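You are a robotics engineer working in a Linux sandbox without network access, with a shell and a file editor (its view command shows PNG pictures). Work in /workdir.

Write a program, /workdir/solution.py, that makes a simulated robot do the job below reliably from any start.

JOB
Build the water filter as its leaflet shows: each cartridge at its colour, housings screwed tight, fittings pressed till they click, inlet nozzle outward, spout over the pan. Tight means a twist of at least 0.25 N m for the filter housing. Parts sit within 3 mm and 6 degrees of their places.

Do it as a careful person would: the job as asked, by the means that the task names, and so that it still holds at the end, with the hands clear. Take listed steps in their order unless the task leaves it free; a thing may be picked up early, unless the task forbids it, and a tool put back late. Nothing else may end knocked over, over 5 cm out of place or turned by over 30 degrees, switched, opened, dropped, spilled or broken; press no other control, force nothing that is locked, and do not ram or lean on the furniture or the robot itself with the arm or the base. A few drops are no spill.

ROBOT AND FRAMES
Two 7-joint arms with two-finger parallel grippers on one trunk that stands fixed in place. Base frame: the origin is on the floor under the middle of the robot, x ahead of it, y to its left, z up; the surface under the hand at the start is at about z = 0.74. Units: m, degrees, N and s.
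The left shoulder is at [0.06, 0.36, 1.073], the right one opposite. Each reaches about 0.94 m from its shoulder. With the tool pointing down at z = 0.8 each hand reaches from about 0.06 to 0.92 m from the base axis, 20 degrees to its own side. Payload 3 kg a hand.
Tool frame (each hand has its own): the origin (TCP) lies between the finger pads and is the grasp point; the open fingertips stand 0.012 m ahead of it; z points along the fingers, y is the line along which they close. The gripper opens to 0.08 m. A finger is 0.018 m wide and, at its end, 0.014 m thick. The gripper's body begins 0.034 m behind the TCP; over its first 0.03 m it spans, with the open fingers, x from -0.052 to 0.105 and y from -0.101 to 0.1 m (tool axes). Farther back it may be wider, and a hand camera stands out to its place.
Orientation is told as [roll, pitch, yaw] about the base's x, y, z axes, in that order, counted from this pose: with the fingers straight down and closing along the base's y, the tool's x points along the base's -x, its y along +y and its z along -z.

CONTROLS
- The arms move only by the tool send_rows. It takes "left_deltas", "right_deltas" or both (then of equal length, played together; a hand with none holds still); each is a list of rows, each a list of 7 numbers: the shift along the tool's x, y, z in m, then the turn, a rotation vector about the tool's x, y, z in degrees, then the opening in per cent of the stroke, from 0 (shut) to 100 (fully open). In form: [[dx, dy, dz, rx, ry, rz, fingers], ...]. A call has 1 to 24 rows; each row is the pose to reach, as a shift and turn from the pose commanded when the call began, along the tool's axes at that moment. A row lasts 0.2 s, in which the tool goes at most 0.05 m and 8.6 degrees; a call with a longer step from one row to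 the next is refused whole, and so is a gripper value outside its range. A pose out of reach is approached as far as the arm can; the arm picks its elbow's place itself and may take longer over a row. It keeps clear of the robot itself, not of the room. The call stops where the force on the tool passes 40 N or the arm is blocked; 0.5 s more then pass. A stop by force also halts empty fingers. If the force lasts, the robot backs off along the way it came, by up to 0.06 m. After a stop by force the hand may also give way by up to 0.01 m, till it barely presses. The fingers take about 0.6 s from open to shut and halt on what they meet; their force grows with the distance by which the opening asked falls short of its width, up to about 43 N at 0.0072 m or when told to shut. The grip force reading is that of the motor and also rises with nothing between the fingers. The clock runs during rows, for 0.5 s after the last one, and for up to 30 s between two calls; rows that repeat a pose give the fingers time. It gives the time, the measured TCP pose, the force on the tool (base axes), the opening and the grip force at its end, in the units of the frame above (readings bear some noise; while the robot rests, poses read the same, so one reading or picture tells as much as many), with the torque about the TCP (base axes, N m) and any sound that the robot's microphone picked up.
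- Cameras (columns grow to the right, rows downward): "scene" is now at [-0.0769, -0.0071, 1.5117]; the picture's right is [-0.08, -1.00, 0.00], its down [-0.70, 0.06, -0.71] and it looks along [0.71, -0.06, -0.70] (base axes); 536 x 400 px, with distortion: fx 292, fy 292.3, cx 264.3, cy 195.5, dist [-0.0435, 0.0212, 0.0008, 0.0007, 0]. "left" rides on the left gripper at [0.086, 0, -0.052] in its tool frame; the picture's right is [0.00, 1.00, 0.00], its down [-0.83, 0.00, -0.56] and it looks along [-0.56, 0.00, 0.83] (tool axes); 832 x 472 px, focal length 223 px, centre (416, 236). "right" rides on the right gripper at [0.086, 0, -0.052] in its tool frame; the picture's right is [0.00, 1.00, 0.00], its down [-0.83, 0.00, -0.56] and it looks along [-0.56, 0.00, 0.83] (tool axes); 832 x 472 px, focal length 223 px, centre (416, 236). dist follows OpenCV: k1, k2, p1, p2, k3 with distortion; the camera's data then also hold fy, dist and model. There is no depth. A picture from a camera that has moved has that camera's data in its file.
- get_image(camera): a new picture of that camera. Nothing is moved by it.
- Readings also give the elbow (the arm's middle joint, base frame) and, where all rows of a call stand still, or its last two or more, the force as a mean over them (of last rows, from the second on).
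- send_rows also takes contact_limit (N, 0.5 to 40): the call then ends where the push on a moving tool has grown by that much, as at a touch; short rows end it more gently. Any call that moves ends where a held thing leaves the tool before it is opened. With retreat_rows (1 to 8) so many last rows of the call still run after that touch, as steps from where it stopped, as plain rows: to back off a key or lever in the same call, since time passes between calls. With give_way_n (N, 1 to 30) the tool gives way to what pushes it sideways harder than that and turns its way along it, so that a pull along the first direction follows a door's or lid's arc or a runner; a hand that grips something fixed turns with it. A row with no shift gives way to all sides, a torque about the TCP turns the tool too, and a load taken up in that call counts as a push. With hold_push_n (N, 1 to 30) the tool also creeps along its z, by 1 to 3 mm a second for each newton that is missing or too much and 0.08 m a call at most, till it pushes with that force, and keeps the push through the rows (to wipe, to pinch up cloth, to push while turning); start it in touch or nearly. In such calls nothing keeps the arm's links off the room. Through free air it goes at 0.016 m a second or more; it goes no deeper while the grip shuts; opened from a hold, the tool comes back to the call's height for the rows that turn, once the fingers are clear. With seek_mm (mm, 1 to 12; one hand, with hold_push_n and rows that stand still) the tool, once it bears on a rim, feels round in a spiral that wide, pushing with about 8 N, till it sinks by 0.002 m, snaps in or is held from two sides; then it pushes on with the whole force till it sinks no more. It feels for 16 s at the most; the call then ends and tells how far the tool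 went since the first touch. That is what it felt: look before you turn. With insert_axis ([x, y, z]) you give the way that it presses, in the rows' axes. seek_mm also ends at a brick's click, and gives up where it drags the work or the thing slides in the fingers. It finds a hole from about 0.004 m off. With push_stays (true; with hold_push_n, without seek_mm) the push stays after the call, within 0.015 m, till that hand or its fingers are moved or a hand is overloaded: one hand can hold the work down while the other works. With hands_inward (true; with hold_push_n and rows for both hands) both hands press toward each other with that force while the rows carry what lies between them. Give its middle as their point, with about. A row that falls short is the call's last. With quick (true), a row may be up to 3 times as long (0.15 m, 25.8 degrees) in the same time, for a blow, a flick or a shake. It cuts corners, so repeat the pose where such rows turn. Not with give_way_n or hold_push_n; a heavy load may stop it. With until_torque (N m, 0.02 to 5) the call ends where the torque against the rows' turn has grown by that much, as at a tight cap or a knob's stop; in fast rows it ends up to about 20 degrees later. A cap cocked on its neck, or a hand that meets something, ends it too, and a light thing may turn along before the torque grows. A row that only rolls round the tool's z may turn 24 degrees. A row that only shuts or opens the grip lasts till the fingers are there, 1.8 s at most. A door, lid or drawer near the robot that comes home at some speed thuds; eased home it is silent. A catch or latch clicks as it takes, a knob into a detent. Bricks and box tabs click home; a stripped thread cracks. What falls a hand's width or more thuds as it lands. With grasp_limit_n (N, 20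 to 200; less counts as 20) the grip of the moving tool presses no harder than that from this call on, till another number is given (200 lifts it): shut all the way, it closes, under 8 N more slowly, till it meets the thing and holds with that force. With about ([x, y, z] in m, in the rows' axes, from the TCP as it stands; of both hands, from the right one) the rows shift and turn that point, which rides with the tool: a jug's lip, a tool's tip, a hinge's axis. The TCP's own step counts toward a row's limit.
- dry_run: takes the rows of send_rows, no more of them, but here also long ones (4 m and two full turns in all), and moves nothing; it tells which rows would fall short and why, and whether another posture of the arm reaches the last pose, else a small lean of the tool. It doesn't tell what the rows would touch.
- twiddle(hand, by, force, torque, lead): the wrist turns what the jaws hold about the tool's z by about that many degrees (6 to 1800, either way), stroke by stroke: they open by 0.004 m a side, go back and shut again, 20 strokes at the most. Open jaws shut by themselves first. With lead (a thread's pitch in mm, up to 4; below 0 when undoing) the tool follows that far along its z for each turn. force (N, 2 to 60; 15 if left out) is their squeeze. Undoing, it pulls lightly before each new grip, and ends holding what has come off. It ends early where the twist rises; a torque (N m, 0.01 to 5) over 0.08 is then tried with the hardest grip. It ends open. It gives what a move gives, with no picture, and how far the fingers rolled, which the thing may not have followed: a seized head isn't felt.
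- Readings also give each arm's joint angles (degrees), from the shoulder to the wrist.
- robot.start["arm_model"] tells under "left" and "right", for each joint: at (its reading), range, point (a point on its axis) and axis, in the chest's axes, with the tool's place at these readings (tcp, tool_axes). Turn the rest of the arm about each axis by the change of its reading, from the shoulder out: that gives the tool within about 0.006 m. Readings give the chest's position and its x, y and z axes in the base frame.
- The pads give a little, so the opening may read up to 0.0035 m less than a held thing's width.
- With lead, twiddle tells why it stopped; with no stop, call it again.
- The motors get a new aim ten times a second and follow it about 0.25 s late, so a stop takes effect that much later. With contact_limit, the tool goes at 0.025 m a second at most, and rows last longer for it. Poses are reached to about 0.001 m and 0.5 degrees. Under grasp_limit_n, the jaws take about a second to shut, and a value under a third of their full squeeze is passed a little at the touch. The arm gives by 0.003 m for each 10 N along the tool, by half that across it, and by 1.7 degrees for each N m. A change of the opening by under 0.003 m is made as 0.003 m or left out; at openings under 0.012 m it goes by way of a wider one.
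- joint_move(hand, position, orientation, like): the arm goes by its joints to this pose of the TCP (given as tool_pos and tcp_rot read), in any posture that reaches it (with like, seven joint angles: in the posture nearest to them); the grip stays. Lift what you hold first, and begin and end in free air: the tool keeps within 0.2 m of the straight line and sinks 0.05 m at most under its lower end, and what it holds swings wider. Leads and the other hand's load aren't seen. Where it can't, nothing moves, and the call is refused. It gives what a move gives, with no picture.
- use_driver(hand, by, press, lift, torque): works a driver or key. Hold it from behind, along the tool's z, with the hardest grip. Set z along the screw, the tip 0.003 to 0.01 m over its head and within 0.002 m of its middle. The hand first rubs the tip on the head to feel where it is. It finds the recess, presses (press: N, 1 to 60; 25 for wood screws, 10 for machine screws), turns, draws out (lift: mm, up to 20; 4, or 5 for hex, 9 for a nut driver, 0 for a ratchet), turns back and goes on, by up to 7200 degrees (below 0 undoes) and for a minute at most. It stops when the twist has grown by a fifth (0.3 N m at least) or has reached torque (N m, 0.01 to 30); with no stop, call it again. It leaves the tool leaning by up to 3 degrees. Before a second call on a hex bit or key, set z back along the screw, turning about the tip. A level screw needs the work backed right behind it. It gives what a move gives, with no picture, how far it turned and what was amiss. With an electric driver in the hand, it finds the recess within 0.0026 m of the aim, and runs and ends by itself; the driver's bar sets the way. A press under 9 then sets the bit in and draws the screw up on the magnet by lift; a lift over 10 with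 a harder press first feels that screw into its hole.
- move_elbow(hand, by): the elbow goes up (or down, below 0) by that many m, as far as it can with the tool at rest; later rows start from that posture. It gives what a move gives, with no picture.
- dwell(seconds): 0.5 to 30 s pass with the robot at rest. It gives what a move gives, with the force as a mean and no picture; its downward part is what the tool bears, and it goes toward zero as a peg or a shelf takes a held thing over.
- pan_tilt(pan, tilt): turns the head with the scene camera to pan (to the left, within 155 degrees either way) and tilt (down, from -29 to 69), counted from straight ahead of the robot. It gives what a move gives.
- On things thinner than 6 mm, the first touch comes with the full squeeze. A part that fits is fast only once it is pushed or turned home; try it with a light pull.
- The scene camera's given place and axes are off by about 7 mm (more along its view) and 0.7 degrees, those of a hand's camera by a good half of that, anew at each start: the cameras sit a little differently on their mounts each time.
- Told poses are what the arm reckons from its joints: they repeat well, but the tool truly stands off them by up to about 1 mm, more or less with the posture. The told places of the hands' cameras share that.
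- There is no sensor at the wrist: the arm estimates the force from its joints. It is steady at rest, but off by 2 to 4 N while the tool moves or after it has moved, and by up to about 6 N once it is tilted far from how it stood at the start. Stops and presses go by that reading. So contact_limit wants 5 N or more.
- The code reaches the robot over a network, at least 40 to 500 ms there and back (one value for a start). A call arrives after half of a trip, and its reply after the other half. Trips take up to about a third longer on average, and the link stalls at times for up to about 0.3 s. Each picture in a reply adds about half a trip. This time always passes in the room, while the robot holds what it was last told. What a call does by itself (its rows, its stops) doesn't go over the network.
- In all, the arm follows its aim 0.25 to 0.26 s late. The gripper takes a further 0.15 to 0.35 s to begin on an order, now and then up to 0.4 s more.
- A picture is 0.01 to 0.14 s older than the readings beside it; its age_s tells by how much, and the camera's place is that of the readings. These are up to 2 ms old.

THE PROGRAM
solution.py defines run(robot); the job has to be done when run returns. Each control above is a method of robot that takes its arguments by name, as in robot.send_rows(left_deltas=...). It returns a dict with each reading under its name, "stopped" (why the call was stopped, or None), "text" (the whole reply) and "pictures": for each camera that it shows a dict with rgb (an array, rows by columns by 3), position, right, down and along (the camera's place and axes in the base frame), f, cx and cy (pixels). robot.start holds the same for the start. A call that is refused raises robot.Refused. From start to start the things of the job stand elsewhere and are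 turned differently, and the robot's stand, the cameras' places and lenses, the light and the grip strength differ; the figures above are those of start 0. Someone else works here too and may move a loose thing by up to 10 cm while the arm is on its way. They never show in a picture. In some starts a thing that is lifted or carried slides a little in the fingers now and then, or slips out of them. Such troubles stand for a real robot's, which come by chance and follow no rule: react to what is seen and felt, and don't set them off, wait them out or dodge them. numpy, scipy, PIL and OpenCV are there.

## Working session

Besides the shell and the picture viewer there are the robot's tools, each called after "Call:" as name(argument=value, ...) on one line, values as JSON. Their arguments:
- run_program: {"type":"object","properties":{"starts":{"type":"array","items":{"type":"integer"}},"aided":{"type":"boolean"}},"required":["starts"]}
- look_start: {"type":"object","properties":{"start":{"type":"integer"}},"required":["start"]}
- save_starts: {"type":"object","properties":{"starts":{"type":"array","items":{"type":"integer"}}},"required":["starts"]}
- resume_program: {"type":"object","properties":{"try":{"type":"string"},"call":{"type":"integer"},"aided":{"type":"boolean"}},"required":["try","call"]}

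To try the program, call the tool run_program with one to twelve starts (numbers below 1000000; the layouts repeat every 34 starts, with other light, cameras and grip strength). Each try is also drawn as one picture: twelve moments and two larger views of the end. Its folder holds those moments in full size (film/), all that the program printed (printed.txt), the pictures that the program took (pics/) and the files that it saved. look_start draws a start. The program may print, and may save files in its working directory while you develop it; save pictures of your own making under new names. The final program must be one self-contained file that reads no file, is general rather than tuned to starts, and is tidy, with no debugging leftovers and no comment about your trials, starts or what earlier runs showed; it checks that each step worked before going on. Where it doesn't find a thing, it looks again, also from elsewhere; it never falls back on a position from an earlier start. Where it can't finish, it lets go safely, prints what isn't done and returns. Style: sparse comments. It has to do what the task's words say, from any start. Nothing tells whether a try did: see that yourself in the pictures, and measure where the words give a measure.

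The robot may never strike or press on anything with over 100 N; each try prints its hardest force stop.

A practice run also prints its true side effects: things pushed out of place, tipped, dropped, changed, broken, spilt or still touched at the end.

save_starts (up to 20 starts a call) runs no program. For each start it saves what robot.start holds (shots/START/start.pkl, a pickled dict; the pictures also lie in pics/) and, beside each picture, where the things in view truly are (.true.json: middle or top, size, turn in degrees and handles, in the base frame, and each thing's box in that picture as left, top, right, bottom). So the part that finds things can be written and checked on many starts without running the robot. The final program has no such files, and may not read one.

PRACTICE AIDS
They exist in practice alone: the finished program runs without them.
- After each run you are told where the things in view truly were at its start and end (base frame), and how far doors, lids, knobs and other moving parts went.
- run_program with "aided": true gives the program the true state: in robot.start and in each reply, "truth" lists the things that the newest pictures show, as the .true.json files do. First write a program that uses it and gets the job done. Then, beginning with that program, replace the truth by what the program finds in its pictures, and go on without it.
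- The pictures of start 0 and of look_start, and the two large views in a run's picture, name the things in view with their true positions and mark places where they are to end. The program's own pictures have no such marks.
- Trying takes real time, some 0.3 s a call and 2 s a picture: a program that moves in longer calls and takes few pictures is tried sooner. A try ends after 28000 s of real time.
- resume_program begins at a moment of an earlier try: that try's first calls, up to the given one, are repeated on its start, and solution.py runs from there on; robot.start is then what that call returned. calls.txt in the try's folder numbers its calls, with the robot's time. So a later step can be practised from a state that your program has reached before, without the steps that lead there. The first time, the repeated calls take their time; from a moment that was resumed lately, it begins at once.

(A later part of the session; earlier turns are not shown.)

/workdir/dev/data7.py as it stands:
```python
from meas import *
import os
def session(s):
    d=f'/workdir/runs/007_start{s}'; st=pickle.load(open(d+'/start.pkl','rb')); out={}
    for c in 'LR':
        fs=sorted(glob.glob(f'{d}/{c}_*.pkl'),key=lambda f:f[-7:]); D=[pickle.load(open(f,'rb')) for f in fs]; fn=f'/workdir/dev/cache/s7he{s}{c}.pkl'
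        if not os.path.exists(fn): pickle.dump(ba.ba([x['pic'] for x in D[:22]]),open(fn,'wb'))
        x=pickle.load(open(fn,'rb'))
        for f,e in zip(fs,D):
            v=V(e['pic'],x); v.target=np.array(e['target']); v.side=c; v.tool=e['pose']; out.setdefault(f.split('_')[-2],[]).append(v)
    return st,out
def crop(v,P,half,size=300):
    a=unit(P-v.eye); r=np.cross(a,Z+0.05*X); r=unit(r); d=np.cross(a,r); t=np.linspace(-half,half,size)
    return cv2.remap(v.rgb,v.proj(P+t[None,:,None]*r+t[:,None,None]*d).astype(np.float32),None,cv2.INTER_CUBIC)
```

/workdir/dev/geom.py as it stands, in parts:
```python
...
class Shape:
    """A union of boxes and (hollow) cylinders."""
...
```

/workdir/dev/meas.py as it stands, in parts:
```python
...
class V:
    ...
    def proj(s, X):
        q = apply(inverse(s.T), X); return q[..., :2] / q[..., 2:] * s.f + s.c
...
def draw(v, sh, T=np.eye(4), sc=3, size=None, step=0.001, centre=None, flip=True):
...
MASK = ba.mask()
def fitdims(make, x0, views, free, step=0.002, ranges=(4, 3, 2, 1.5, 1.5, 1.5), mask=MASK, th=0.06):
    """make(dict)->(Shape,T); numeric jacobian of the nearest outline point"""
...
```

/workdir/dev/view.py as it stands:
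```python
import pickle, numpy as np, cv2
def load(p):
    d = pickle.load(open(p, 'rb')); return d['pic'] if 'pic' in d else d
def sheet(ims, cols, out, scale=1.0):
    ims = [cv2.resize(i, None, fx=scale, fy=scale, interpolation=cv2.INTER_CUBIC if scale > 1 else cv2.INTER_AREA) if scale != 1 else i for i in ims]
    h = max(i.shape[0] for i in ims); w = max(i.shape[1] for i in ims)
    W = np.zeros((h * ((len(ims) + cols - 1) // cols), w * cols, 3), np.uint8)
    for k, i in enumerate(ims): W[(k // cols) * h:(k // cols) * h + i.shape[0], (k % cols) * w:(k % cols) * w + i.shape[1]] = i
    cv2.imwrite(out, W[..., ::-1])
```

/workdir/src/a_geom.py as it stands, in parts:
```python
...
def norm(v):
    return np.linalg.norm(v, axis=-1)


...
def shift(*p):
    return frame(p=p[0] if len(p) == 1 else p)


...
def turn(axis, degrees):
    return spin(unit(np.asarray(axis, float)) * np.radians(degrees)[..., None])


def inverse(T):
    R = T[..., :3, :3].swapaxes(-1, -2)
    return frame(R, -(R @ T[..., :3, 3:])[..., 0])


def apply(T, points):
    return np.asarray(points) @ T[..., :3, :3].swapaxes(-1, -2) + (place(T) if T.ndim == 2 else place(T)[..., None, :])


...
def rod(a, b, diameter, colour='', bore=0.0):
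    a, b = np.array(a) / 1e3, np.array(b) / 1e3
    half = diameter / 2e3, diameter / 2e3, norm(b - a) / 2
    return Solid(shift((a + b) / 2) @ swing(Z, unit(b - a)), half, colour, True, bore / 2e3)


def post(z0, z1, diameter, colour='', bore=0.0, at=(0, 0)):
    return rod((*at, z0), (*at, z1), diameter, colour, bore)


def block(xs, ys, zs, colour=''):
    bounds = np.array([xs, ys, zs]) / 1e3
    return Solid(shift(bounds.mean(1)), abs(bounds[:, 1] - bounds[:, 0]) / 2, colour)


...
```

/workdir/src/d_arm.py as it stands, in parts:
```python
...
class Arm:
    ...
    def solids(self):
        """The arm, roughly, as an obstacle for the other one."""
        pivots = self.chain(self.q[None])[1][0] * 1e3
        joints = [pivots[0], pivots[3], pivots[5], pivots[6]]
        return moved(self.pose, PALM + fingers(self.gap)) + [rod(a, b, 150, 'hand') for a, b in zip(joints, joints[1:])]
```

View /tmp/a.png

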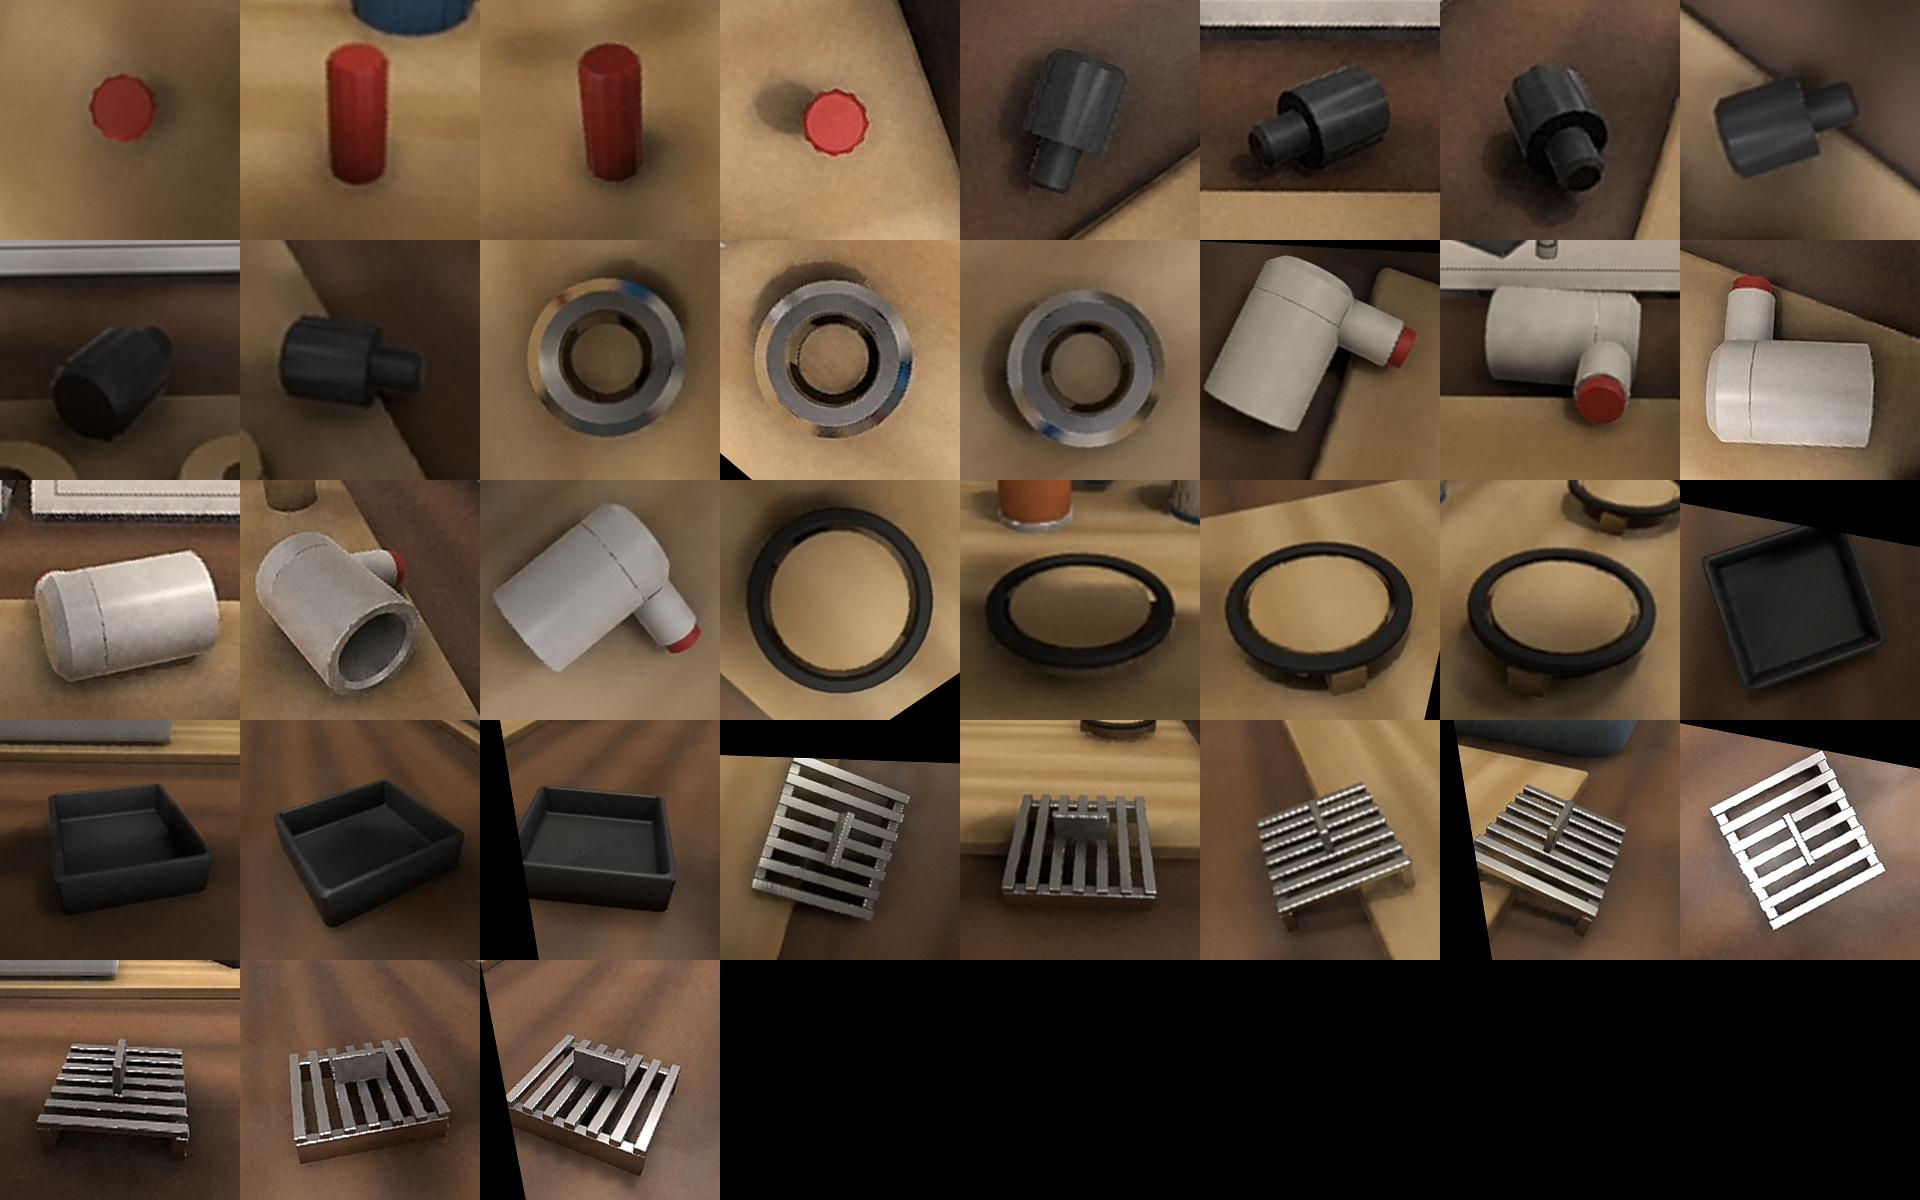

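```bash
cd /workdir/dev && cat > /tmp/s.py <<'E'
import sys; sys.path.insert(0,'/workdir/dev')
from data7 import *
SS={s:session(s) for s in (3,4,8)}
ims=[]
for n,h,k in (('sediment',.06,3),('carbon',.06,2),('mineral',.06,2),('housing',.085,11),('spout',.095,6)):
    vs=[v for s in SS for v in SS[s][1].get(n,[])]; print(n,len(vs))
    ims+=[crop(v,v.target,h,240) for v in vs[:k]]
def best(s,P,k):
    vs=[v for l in SS[s][1].values() for v in l]; out=[]
    for v in sorted(vs,key=lambda v:np.linalg.norm(v.eye-P)):
        uv=v.proj(P)
        if apply(inverse(v.T),P)[2]>0 and 20<uv[0]<810 and 20<uv[1]<410 and MASK[int(uv[1]),int(uv[0])]: out.append(v)
    return out[:k]
for P in ([0.729,-0.311,0.757],[0.851,-0.134,0.749]):
    P=np.array(P); ims+=[crop(v,P,0.024,240) for v in best(8,P,4)]
sheet(ims,8,'/tmp/a.png')
E
python /tmp/s.py
```

```text
sediment 11
carbon 12
mineral 12
housing 20
spout 15
```

View /tmp/a.png

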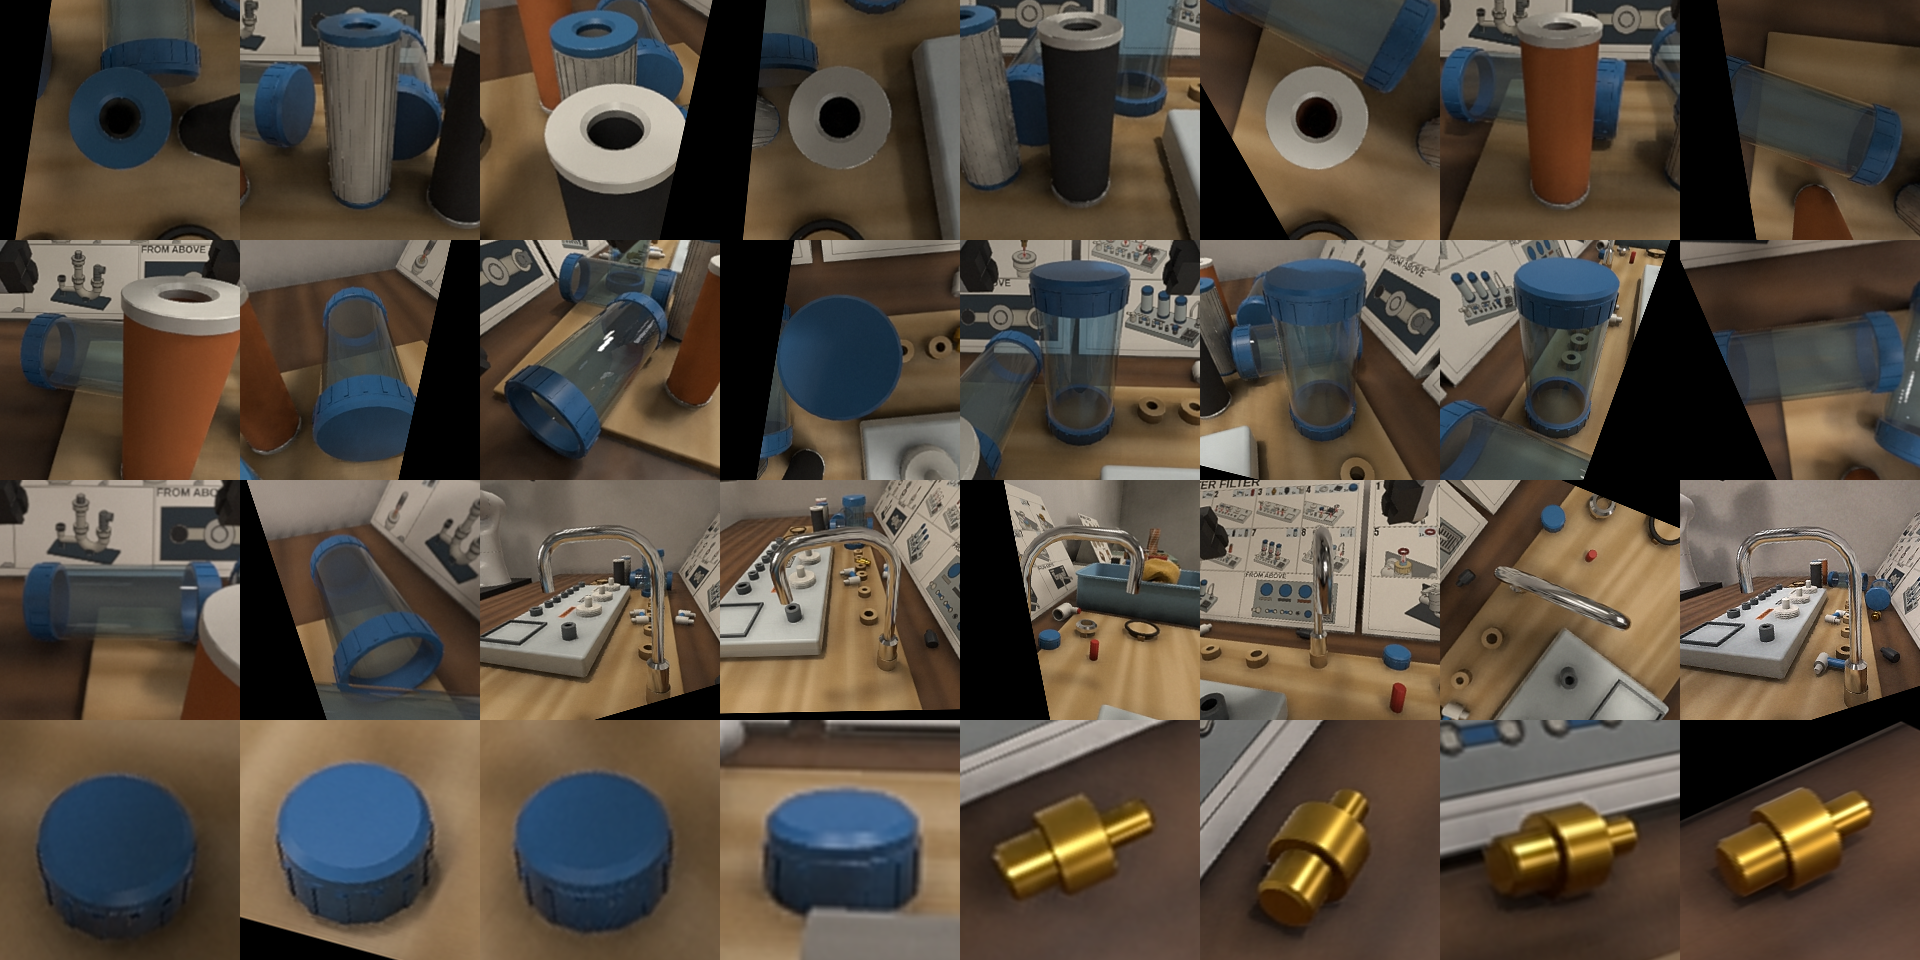

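```bash
cd /workdir/dev && cat > fitparts.py <<'E'
from data7 import *
SS={s:session(s) for s in (3,4,8)}
def best(s,P,k):
    vs=[v for l in SS[s][1].values() for v in l]; out=[]
    for v in sorted(vs,key=lambda v:np.linalg.norm(v.eye-P)):
        uv=v.proj(P)
        if apply(inverse(v.T),P)[2]>0 and 20<uv[0]<810 and 20<uv[1]<410 and MASK[int(uv[1]),int(uv[0])]: out.append(v)
    return out[:k]
ims=[]
def go(name,vs,solids,dims,P,yaw=0,pitch=0,roll=0,pose=('x','y'),sc=3,fixed=(),rg=(4,3,2,1.5,1.5,1.5),show=2):
    def make(p): return Shape(*solids(p)), shift(p['x']/1e3,p['y']/1e3,p['z']/1e3)@turn(Z,p['yaw'])@turn(Y,p['pitch'])@turn(Z,p['roll'])
    x=dict(dims,x=P[0]*1e3,y=P[1]*1e3,z=P[2]*1e3,yaw=yaw,pitch=pitch,roll=roll); print(name,end=' ')
    x=fitdims(make,x,vs,list(pose),0.001,ranges=(8,6,4,3)); x=fitdims(make,x,vs,list(pose)+[k for k in dims if k not in fixed],0.001,ranges=rg)
    sh,T=make(x); ims.extend(draw(v,sh,T,sc,(240,240),0.0015) for v in vs[1:1+show]); return x
if __name__=='__main__':
    G=lambda s,n: SS[s][1][n]
    go('sieve',G(3,'sieve'),lambda p:[post(0,p['h'],p['d'])],dict(h=26,d=11),[.735,-.272,.749],sc=4,show=1)
    go('stopper',G(4,'stopper'),lambda p:[post(-12.5,p['a'],p['d1']),post(p['a'],p['h'],p['d2'])],dict(a=-3,h=12.5,d1=8,d2=16),[.826,-.044,.748],126-180,90,pose=('x','y','z','yaw'),sc=4,show=1)
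    go('stopper',G(4,'stopper'),lambda p:[post(-12.5,p['a'],p['d1']),post(p['a'],p['h'],p['d2'])],dict(a=-3,h=12.5,d1=8,d2=16),[.826,-.044,.748],126,90,pose=('x','y','z','yaw'),sc=4,show=1)
    P=np.array([0.851,-0.134,0.749])
    for y in (-90,90): go('valve',best(8,P,4),lambda p:[post(-16,p['a'],p['d1']),post(p['a'],p['b'],p['d2']),post(p['b'],p['h'],p['d3'])],dict(a=-5,b=6,h=16,d1=12,d2=18,d3=8),P,y,90,pose=('x','y','z','yaw'),sc=4,show=1)
    P=np.array([0.729,-0.311,0.749]); go('knob',best(8,P,5),lambda p:[post(0,p['a'],p['d']),post(p['a'],p['h'],p['d2'])],dict(a=15,h=17,d=29,d2=25),P,sc=4,fixed=('a',),show=1)
    P=np.array([0.763,-0.385,0.758]); go('collar',best(8,P,8),lambda p:[post(0,p['a'],p['d'],bore=p['b']),post(p['a'],9,p['d2'],bore=p['b'])],dict(a=5,d=33,d2=27,b=20),P,sc=4)
    go('ring',G(3,'ring')[:4],lambda p:[post(0,4,p['d'],bore=p['b']),post(-9,p['h'],p['e']),block((-p['w'],p['w']),(21,p['o']),(-9,0)),block((-p['w'],p['w']),(-p['o'],-21),(-9,0))],dict(d=54,b=45,h=0,e=42,w=6,o=29),[.583,.335,.758],sc=2.2)
    go('pan',G(3,'pan'),lambda p:[block((-p['a'],p['a']),(-p['b'],p['b']),(0,p['f']))]+[block((s*(p['a']-p['t']),s*p['a']),(-p['b'],p['b']),(0,p['h'])) for s in(-1,1)]+[block((-p['a'],p['a']),(s*(p['b']-p['t']),s*p['b']),(0,p['h'])) for s in(-1,1)],dict(a=28,b=30,h=18,t=3,f=3),[.437,-.148,.74],105,pose=('x','y','yaw'),sc=1.8)
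    grid=lambda p:[block((k*p['s']-p['w'],k*p['s']+p['w']),(-p['b'],p['b']),(p['r'],p['h'])) for k in range(-3,4)]+[block((-p['a'],p['a']),(s*p['i'],s*p['o']),(0,p['r'])) for s in(-1,1)]+[block((-p['tw'],p['tw']),(-p['tt'],p['tt']),(p['h'],p['th']))]
    for y in (-5,): go('grid',G(4,'grid'),grid,dict(s=8,w=2,b=24,r=10,h=13,a=26,i=20,o=23,tw=10,tt=1.5,th=25),[.423,-.133,.74],y,pose=('x','y','yaw'),sc=2,show=3)
    go('carbon',G(3,'carbon'),lambda p:[post(0,p['c'],p['D'],bore=p['b']),post(p['c'],p['h']-p['c'],p['d'],bore=p['b']),post(p['h']-p['c'],p['h'],p['D'],bore=p['b'])],dict(c=4,D=32,d=30,b=14,h=95),[.668,.224,.749],sc=1.4)
    hs=lambda p:[post(0,p['a'],p['D'],bore=p['b']),post(p['c'],p['e'],p['D2']),post(p['e'],p['h'],p['D3'])]
    go('housing',G(3,'housing')[4:8],hs,dict(a=13,D=55,b=45,c=104,e=118,h=121,D2=55,D3=50),[.765,.184,.749],sc=1.2,show=3)
    def spout(p):
        R=p['R']; Lh=p['L']
        pts=[(0,0,p['z1'])]+[(-R+R*np.cos(a),0,p['zc']+R*np.sin(a)) for a in np.radians(np.arange(0,91,22.5))]+[(-Lh+R+R*np.cos(a),0,p['zc']+R*np.sin(a)) for a in np.radians(np.arange(90,181,22.5))]+[(-Lh,0,p['ze'])]
        return [post(749,p['z0'],p['ds']),post(p['z0'],p['z1'],p['dl']),*[rod(a,b,p['d']) for a,b in zip(pts,pts[1:])]]
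    go('spout',G(3,'spout'),spout,dict(z0=767,z1=790.7,ds=20,dl=18,zc=872,R=29,ze=858,L=89,d=9),[.7825,-.19,0],15,pose=('x','y','yaw'),sc=1.1,show=3,fixed=('d',))
    sheet(ims,8,'/tmp/a.png')
E
python fitparts.py | cut -c1-260
```

```text
sieve n 296 med 0.62 {'x': 737.3, 'y': -271.53}
n 237 med 0.22 {'x': 737.4, 'y': -271.42, 'h': 24.48, 'd': 10.97}
stopper n 375 med 0.83 {'x': 825.34, 'y': -42.46, 'z': 746.68, 'yaw': -54.16}
n 319 med 0.46 {'x': 825.88, 'y': -43.42, 'z': 746.56, 'yaw': -53.78, 'a': -4.5, 'h': 11.63, 'd1': 8.24, 'd2': 15.17}
stopper n 187 med 1.19 {'x': 829.01, 'y': -45.44, 'z': 745.69, 'yaw': 131.02}
n 153 med 0.44 {'x': 827.86, 'y': -45.26, 'z': 746.48, 'yaw': 127.91, 'a': -6.79, 'h': 11.61, 'd1': 7.19, 'd2': 15.37}
valve n 641 med 1.16 {'x': 853.45, 'y': -133.86, 'z': 746.42, 'yaw': -88.76}
n 471 med 0.54 {'x': 853.34, 'y': -134.16, 'z': 747.15, 'yaw': -87.67, 'a': -5.73, 'b': 5.67, 'h': 16.23, 'd1': 11.94, 'd2': 17.1, 'd3': 6.6}
valve n 591 med 1.4 {'x': 854.11, 'y': -134.24, 'z': 746.02, 'yaw': 95.8}
n 440 med 0.59 {'x': 853.39, 'y': -134.06, 'z': 747.6, 'yaw': 90.39, 'a': -5.74, 'b': 5.48, 'h': 16.05, 'd1': 6.66, 'd2': 16.88, 'd3': 6.65}
knob n 1001 med 1.18 {'x': 726.69, 'y': -312.29}
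n 834 med 0.68 {'x': 727.24, 'y': -311.88, 'h': 14.28, 'd': 30.73, 'd2': 27.75}
collar n 3035 med 1.1 {'x': 760.4, 'y': -385.18}
n 2753 med 0.63 {'x': 760.39, 'y': -384.92, 'a': 7.32, 'd': 33.58, 'd2': 27.97, 'b': 19.77}
ring n 2379 med 1.21 {'x': 582.43, 'y': 335.06}
n 1337 med 0.42 {'x': 582.67, 'y': 335.04, 'd': 55.21, 'b': 41.25, 'h': 2.19, 'e': 42.64, 'w': 4.92, 'o': 27.35}
pan n 2293 med 1.33 {'x': 438.81, 'y': -147.72, 'yaw': 104.47}
n 2113 med 0.42 {'x': 438.77, 'y': -147.65, 'yaw': 104.65, 'a': 27.57, 'b': 29.86, 'h': 17.21, 't': 3.0, 'f': 0.21}
grid n 4810 med 1.19 {'x': 423.11, 'y': -132.97, 'yaw': -5.13}
n 5570 med 0.3 {'x': 423.25, 'y': -132.51, 'yaw': -5.2, 's': 7.98, 'w': 2.0, 'b': 23.99, 'r': 11.7, 'h': 11.7, 'a': 25.95, 'i': 19.82, 'o': 23.36, 'tw': 10.04, 'tt': 0.99, 'th': 23.26}
carbon n 1666 med 1.07 {'x': 665.85, 'y': 224.18}
n 1790 med 0.41 {'x': 667.08, 'y': 223.96, 'c': 4.53, 'D': 33.25, 'd': 32.78, 'b': 15.27, 'h': 95.2}
housing n 2419 med 0.7 {'x': 764.23, 'y': 183.88}
n 2254 med 0.32 {'x': 764.31, 'y': 183.77, 'a': 13.86, 'D': 55.44, 'b': 46.19, 'c': 104.4, 'e': 117.89, 'h': 120.94, 'D2': 55.42, 'D3': 50.98}
spout n 3198 med 1.09 {'x': 783.56, 'y': -190.31, 'yaw': 15.51}
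n 2668 med 0.57 {'x': 783.56, 'y': -190.4, 'yaw': 15.49, 'z0': 766.75, 'z1': 790.55, 'ds': 17.45, 'dl': 18.43, 'zc': 871.78, 'R': 28.63, 'ze': 858.49, 'L': 88.86}
```

View /tmp/a.png

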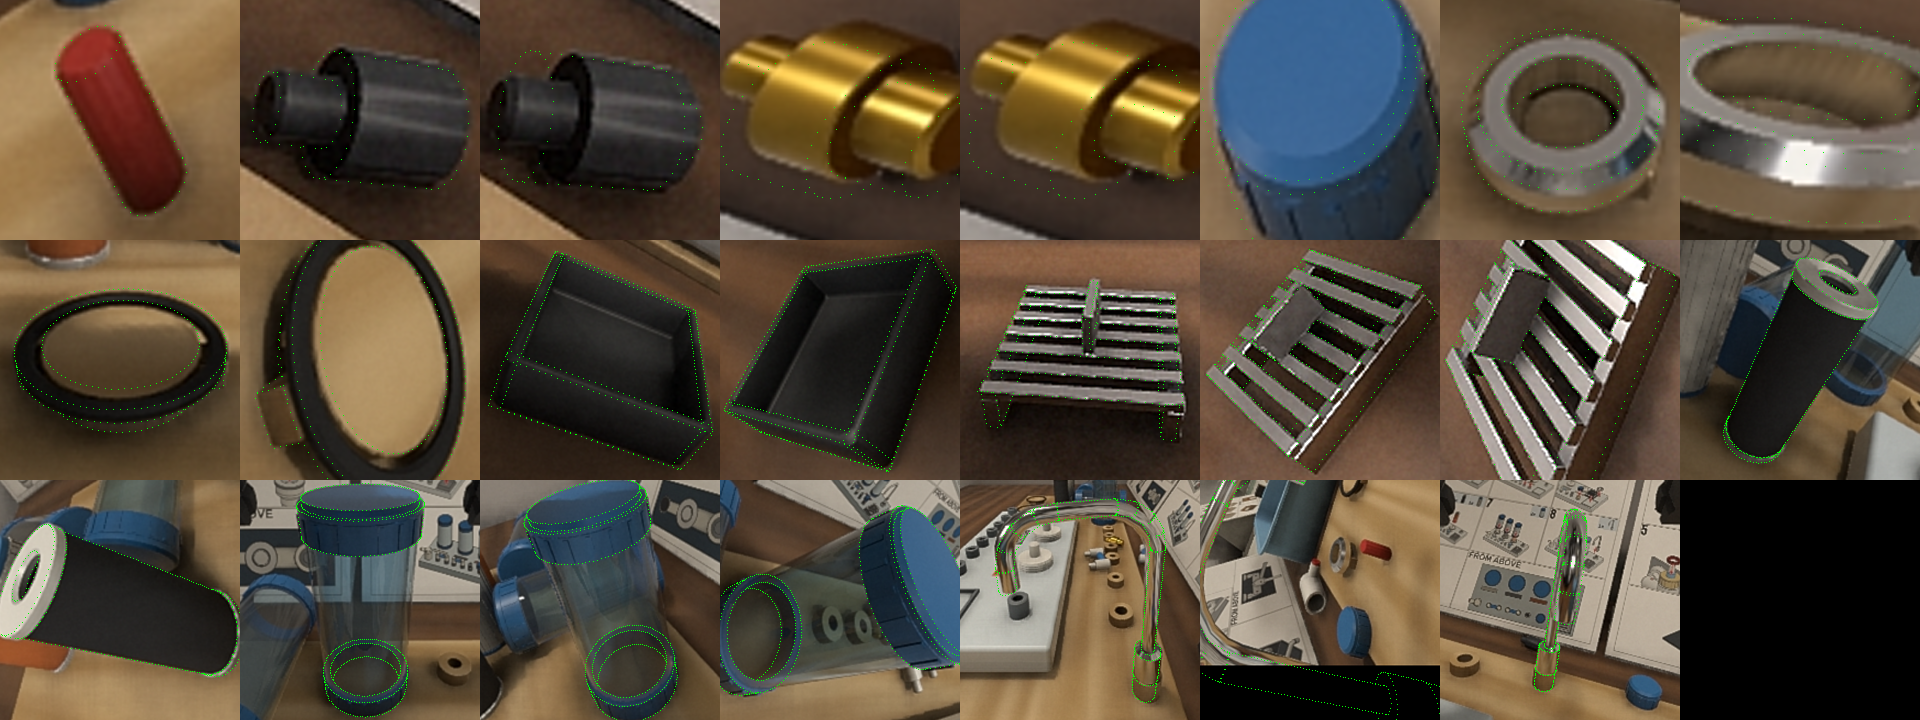

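```bash
cd /workdir/dev && cat > /tmp/s.py <<'E'
import sys; sys.path.insert(0,'/workdir/dev')
from data7 import *
for s in (0,1,2,3,4,5,8,10,14):
    P=pickle.load(open(f'/workdir/shots/{s}/start.pkl','rb'))['pictures']
    print(s,[{k:v for k,v in P[c].items() if k not in('rgb','position','right','down','along')} for c in ('left','right')])
for s in (3,4,8):
  for c in 'LR':
    fs=sorted(glob.glob(f'/workdir/runs/007_start{s}/{c}_*.pkl'),key=lambda f:f[-7:]); ba.ba([load(f) for f in fs[:16]],True)
E
python /tmp/s.py | cut -c1-330
```

```text
0 [{'f': 223.4, 'cx': 416.0, 'cy': 236.0, 'age_s': 0.025}, {'f': 223.4, 'cx': 416.0, 'cy': 236.0, 'age_s': 0.028}]
1 [{'f': 223.4, 'cx': 416.0, 'cy': 236.0, 'age_s': 0.047}, {'f': 223.4, 'cx': 416.0, 'cy': 236.0, 'age_s': 0.05}]
2 [{'f': 223.4, 'cx': 416.0, 'cy': 236.0, 'age_s': 0.048}, {'f': 223.4, 'cx': 416.0, 'cy': 236.0, 'age_s': 0.029}]
3 [{'f': 223.4, 'cx': 416.0, 'cy': 236.0, 'age_s': 0.051}, {'f': 223.4, 'cx': 416.0, 'cy': 236.0, 'age_s': 0.024}]
4 [{'f': 223.4, 'cx': 416.0, 'cy': 236.0, 'age_s': 0.078}, {'f': 223.4, 'cx': 416.0, 'cy': 236.0, 'age_s': 0.09}]
5 [{'f': 223.4, 'cx': 416.0, 'cy': 236.0, 'age_s': 0.045}, {'f': 223.4, 'cx': 416.0, 'cy': 236.0, 'age_s': 0.032}]
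8 [{'f': 223.4, 'cx': 416.0, 'cy': 236.0, 'age_s': 0.045}, {'f': 223.4, 'cx': 416.0, 'cy': 236.0, 'age_s': 0.052}]
10 [{'f': 223.4, 'cx': 416.0, 'cy': 236.0, 'age_s': 0.022}, {'f': 223.4, 'cx': 416.0, 'cy': 236.0, 'age_s': 0.018}]
14 [{'f': 223.4, 'cx': 416.0, 'cy': 236.0, 'age_s': 0.051}, {'f': 223.4, 'cx': 416.0, 'cy': 236.0, 'age_s': 0.05}]
1298 3408 rms 0.261 t mm [-4.32 -0.14 -0.01] r deg [-0.26  -0.002  0.173] [2.264e-01 4.403e-01 5.720e-02 1.000e-04] sd [0.07 0.08 0.19] [1.435e-01 7.590e-02 9.410e-02 1.000e-04]
1227 3451 rms 0.323 t mm [-4.71  1.87  6.52] r deg [-0.308  0.218  0.201] [ 0.1123  0.1046 -0.2822 -0.0013] sd [0.09 0.08 0.12] [0.113  0.0971 0.1024 0.0002]
1773 3648 rms 0.294 t mm [-1.78 -1.14 -1.73] r deg [ 0.089 -0.248  0.59 ] [-0.4693 -0.1372  0.3645 -0.0008] sd [0.08 0.1  0.2 ] [1.33e-01 8.84e-02 9.01e-02 1.00e-04]
640 2257 rms 0.409 t mm [-0.78  0.08  4.56] r deg [-0.034  0.375 -0.181] [ 9.2970e-01  1.0625e+00  3.9070e-01 -1.0000e-03] sd [0.18 0.21 0.35] [0.2605 0.1867 0.1917 0.0005]
794 2673 rms 0.297 t mm [-1.16 -4.77  5.09] r deg [ 0.254  0.071 -0.293] [-1.1413 -0.2051  0.6879 -0.0018] sd [0.11 0.11 0.14] [0.1594 0.1322 0.0945 0.0003]
959 3404 rms 0.353 t mm [ 4.62 -1.78  3.17] r deg [-0.226 -0.225 -0.076] [-1.0094  0.0676 -0.1023  0.    ] sd [0.11 0.09 0.15] [0.1259 0.0947 0.1168 0.0002]
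```

```bash
cd /workdir/dev && cat > /tmp/s.py <<'E'
import sys,io,contextlib; sys.path.insert(0,'/workdir/dev')
from data7 import *
B=[(40,125),(40,40),(40,-45)]
BASE=Shape(post(780, 793, 18.5, 'grey', 12, (-50, 150)),*[post(780, 791.3, 16.5, 'grey', 8.6, (-50, y)) for y in (110, 74, 44, 8, -24)],post(780, 791.4, 21.6, 'grey', 12.5, (-50, -66)),post(780, 797, 18.4, 'grey', 8.8, (45, -135)),
 *[block((x, x + 3), (-167, -103), (780, 784.4), 'grey') for x in (-74, -9)],*[block((-74, -6), (y, y + 3), (780, 784.4), 'grey') for y in (-167, -106)],*[block((-5.75, 5.75), (y - 27.5, y + 27.5), (780, 780.3)) for _,y in B])
for s in (3,8):
    st,vs=session(s); S=st['S'].copy(); S[0,3]-=0.0005
    for v in vs['base']+vs['row']+vs['spout']+vs['pan']:
        with contextlib.redirect_stdout(io.StringIO()) as o:
            try: x=fitdims(lambda p:(BASE,shift(p['x']/1e3,p['y']/1e3,p['z']/1e3)@S),dict(x=0,y=0,z=0),[v],['x','y','z'])
            except Exception as e: continue
        print(s,v.side,o.getvalue().strip(),v.eye.round(2),v.T[:3,2].round(1))
E
python /tmp/s.py | cut -c1-330
```

```text
3 L n 1184 med 0.22 {'x': -0.2, 'y': 0.77, 'z': -0.78} [0.62 0.02 0.98] [-0.3 -0.4 -0.9]
3 L n 795 med 0.23 {'x': -0.31, 'y': 0.19, 'z': -0.87} [0.5  0.01 0.93] [ 0.6 -0.  -0.8]
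3 L n 1043 med 0.24 {'x': 0.41, 'y': -0.4, 'z': -0.86} [ 0.58 -0.12  0.92] [ 0.2  0.7 -0.7]
3 L n 1217 med 0.25 {'x': -0.63, 'y': 0.23, 'z': -0.62} [0.58 0.15 0.92] [ 0.2 -0.7 -0.7]
3 L n 826 med 0.31 {'x': -0.25, 'y': 0.45, 'z': -0.83} [0.45 0.01 0.88] [ 0.9 -0.  -0.5]
3 L n 1252 med 0.24 {'x': 0.57, 'y': -0.3, 'z': -0.74} [0.72 0.01 0.96] [-0.4  0.  -0.9]
3 R n 1038 med 0.22 {'x': 2.99, 'y': 0.81, 'z': -1.39} [ 0.63 -0.02  0.97] [-0.4  0.3 -0.9]
3 R n 1017 med 0.22 {'x': 2.64, 'y': -0.49, 'z': -0.96} [ 0.51 -0.03  0.93] [ 0.6  0.  -0.8]
3 R n 1132 med 0.24 {'x': 3.11, 'y': 0.46, 'z': -1.18} [ 0.59 -0.15  0.92] [ 0.2  0.7 -0.7]
3 R n 1275 med 0.34 {'x': 2.84, 'y': 0.1, 'z': -1.12} [0.58 0.11 0.91] [-0.2 -0.5 -0.8]
3 R n 1050 med 0.28 {'x': 2.85, 'y': 0.03, 'z': -0.42} [ 0.46 -0.02  0.88] [ 0.9  0.  -0.5]
3 R n 1339 med 0.24 {'x': 1.88, 'y': 1.31, 'z': -1.18} [ 0.71 -0.03  0.96] [-0.4 -0.  -0.9]
3 R n 111 med 0.22 {'x': 4.9, 'y': 1.42, 'z': 1.73} [ 0.81 -0.05  0.9 ] [-0.  0. -1.]
3 R n 675 med 0.25 {'x': 2.48, 'y': 0.59, 'z': -1.8} [ 0.77 -0.3   0.94] [-0.5 -0.1 -0.9]
3 R n 1209 med 0.38 {'x': 1.9, 'y': 2.8, 'z': -2.49} [ 0.78 -0.34  0.89] [-0.3  0.9 -0. ]
3 R n 1174 med 0.34 {'x': 2.9, 'y': 1.13, 'z': -2.2} [ 0.74 -0.33  0.94] [-0.   0.9 -0.3]
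3 R n 309 med 0.3 {'x': -0.5, 'y': -0.46, 'z': -1.24} [ 0.7  -0.06  0.9 ] [-0.2 -1.  -0.2]
3 R n 100 med 0.44 {'x': -0.14, 'y': -3.17, 'z': 2.74} [ 0.6  -0.23  0.9 ] [ 0.9  0.2 -0.3]
3 R n 931 med 0.22 {'x': 3.18, 'y': -0.23, 'z': -1.71} [ 0.74 -0.2   1.  ] [-0.1  0.3 -1. ]
3 R n 580 med 0.29 {'x': 2.59, 'y': 0.52, 'z': -1.08} [ 0.44 -0.14  0.88] [ 0.1  0.5 -0.9]
3 R n 697 med 0.24 {'x': 1.95, 'y': -0.52, 'z': -0.9} [ 0.34 -0.15  0.82] [ 0.8  0.  -0.6]
3 R n 591 med 0.37 {'x': 1.83, 'y': 0.63, 'z': -1.25} [ 0.42 -0.24  0.83] [ 0.2  0.7 -0.6]
3 R n 0 med nan {'x': 0.0, 'y': 0.0, 'z': 0.0} [ 0.41 -0.05  0.83] [-0.3 -0.8 -0.5]
8 L n 1200 med 0.25 {'x': 0.53, 'y': 1.02, 'z': -0.03} [ 0.63 -0.03  0.97] [-0.3 -0.4 -0.9]
8 L n 979 med 0.24 {'x': 0.72, 'y': 0.1, 'z': 0.21} [ 0.5  -0.03  0.93] [ 0.6  0.  -0.8]
8 L n 1073 med 0.27 {'x': 0.7, 'y': -0.29, 'z': 0.04} [ 0.58 -0.17  0.91] [ 0.2  0.7 -0.7]
8 L n 1151 med 0.32 {'x': -0.44, 'y': 0.11, 'z': -0.38} [0.58 0.1  0.92] [ 0.2 -0.7 -0.7]
8 L n 796 med 0.33 {'x': 0.87, 'y': 0.0, 'z': 0.02} [ 0.46 -0.03  0.88] [ 0.9  0.  -0.5]
8 L n 1255 med 0.29 {'x': 0.37, 'y': 0.02, 'z': -0.29} [ 0.71 -0.04  0.96] [-0.4  0.  -0.9]
8 R n 863 med 0.25 {'x': -0.24, 'y': -0.22, 'z': -1.8} [ 0.62 -0.08  0.98] [-0.1  0.5 -0.9]
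8 R n 1155 med 0.24 {'x': -1.35, 'y': -1.03, 'z': -2.06} [ 0.5  -0.07  0.93] [ 0.6 -0.  -0.8]
8 R n 1160 med 0.26 {'x': -0.3, 'y': -0.23, 'z': -2.19} [ 0.57 -0.21  0.92] [ 0.2  0.7 -0.7]
8 R n 1168 med 0.3 {'x': -0.73, 'y': 0.55, 'z': -2.76} [0.58 0.05 0.92] [-0.3 -0.7 -0.7]
8 R n 1071 med 0.26 {'x': -0.37, 'y': -0.75, 'z': -1.29} [ 0.45 -0.08  0.87] [ 0.9  0.  -0.5]
8 R n 852 med 0.25 {'x': -1.74, 'y': 0.68, 'z': -0.87} [ 0.71 -0.07  0.96] [-0.1 -0.4 -0.9]
8 R n 236 med 0.53 {'x': 1.14, 'y': 1.14, 'z': -0.26} [ 0.81 -0.11  0.91] [ 0.  0. -1.]
8 R n 0 med nan {'x': 0.0, 'y': 0.0, 'z': 0.0} [ 0.78 -0.35  0.95] [ 0.4 -0.3 -0.9]
8 R n 1208 med 0.37 {'x': -1.13, 'y': 1.65, 'z': -2.19} [ 0.77 -0.4   0.89] [-0.2  0.9 -0.3]
8 R n 851 med 0.33 {'x': -0.26, 'y': 0.11, 'z': -1.94} [ 0.73 -0.38  0.94] [ 0.3  1.  -0.1]
8 R n 462 med 0.31 {'x': -0.85, 'y': 0.08, 'z': -1.89} [ 0.7  -0.11  0.91] [-0.2 -1.  -0.2]
8 R n 59 med 0.23 {'x': -0.34, 'y': -0.39, 'z': 0.97} [ 0.59 -0.27  0.9 ] [ 0.9  0.2 -0.3]
8 R n 939 med 0.25 {'x': -0.14, 'y': -0.5, 'z': -0.82} [ 0.73 -0.25  1.01] [-0.1  0.3 -1. ]
8 R n 133 med 0.22 {'x': 1.04, 'y': 2.63, 'z': -1.63} [ 0.52 -0.33  0.89] [ 0. -0. -1.]
8 R n 499 med 0.31 {'x': -1.43, 'y': -0.81, 'z': -2.12} [ 0.41 -0.33  0.83] [ 0.8 -0.  -0.6]
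8 R n 1129 med 0.33 {'x': -0.13, 'y': 0.4, 'z': -2.19} [ 0.49 -0.43  0.84] [ 0.2  0.7 -0.6]
8 R n 0 med nan {'x': 0.0, 'y': 0.0, 'z': 0.0} [ 0.49 -0.24  0.84] [-0.3 -0.8 -0.5]
numpy/_core/fromnumeric.py:3860: RuntimeWarning: Mean of empty slice.
  return _methods._mean(a, axis=axis, dtype=dtype,
numpy/_core/_methods.py:144: RuntimeWarning: invalid value encountered in scalar divide
  ret = ret.dtype.type(ret / rcount)
```

```bash
cd /workdir/dev && cat > /tmp/s.py <<'E'
import sys,io,contextlib; sys.path.insert(0,'/workdir/dev')
from data7 import *
ims=[]
pads=Shape(*[block((-9,9),(s*40,s*54),(-6,12)) for s in (-1,1)])
for s in (3,8):
    st,vs=session(s)
    for c in 'LR':
        l=[v for k in vs.values() for v in k if v.side==c][:8]
        v=l[0]; v.rgb=np.mean([u.rgb for u in l],0).astype(np.uint8); v.rgb=(255*(v.rgb/255)**0.7).astype(np.uint8)
        for sg in (-1,1): ims.append(draw(v,pads,v.tool,4,(400,400),0.001,centre=apply(v.tool,[0,sg*0.047,-0.003]),flip=False))
sheet(ims,4,'/tmp/a.png')
E
python /tmp/s.py | cut -c1-330
```

```text
(no output)
```

View /tmp/a.png

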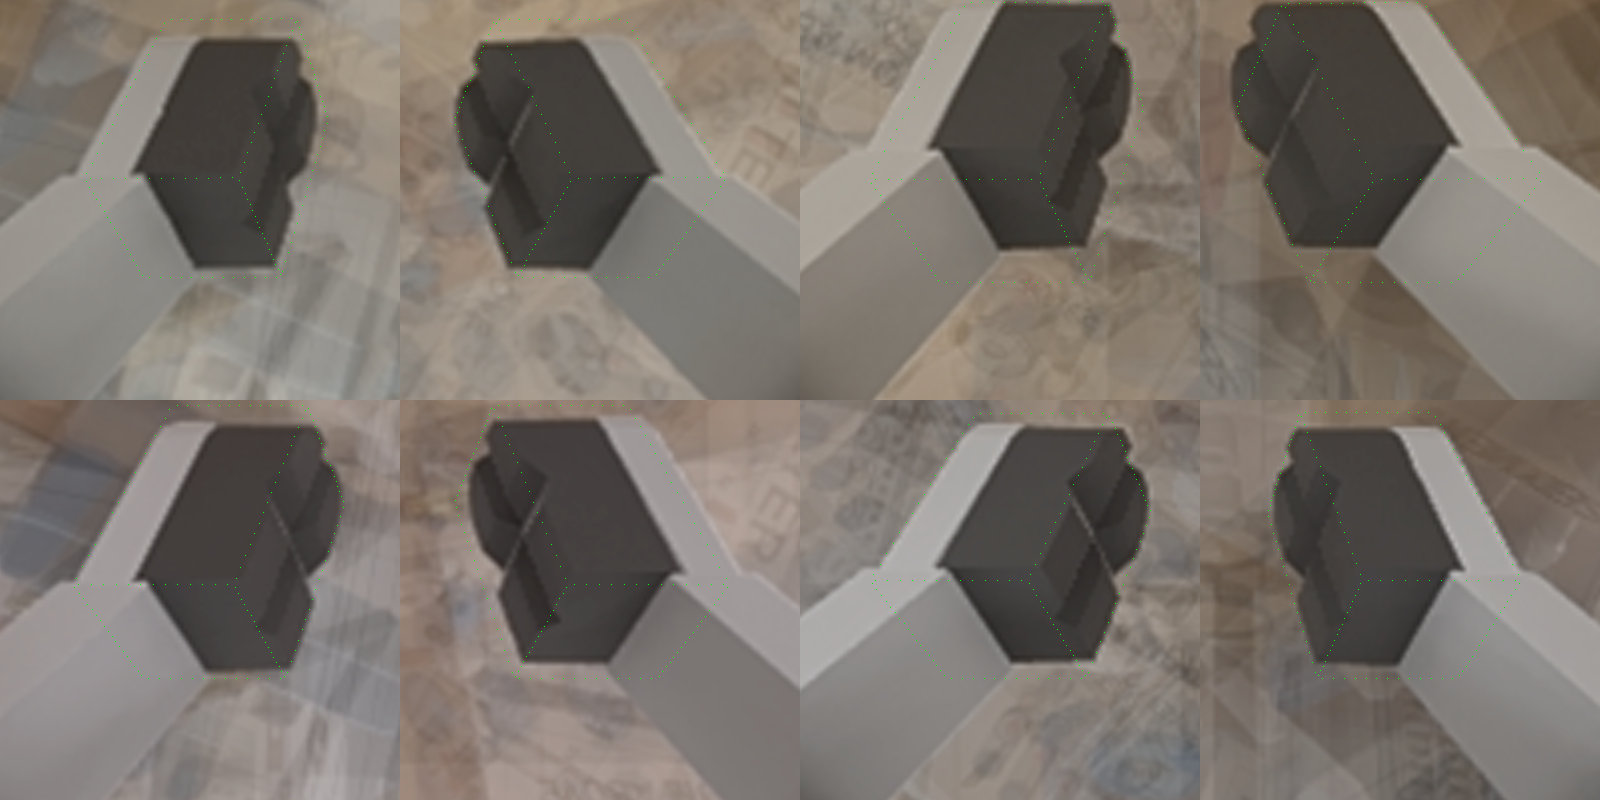

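```bash
cd /workdir/dev && cat > /tmp/s.py <<'E'
import sys; sys.path.insert(0,'/workdir/dev')
from view import *
d='../runs/003_start1/'
g=lambda im:(255*(im/255)**0.55).astype(np.uint8)
ims=[cv2.resize(g(load(d+f'Lg{k}.pkl')['rgb'][275:395,416-h-50:416-h+70]),(480,480),interpolation=cv2.INTER_CUBIC) for k,h in ((0,10),(20,30),(50,55))]
ims.append(cv2.resize(g(load('../runs/006_start1/link_held.pkl')['rgb'][270:390,316:436]),(480,480),interpolation=cv2.INTER_CUBIC))
sheet(ims,4,'/tmp/a.png')
E
python /tmp/s.py
```

```text
(no output)
```

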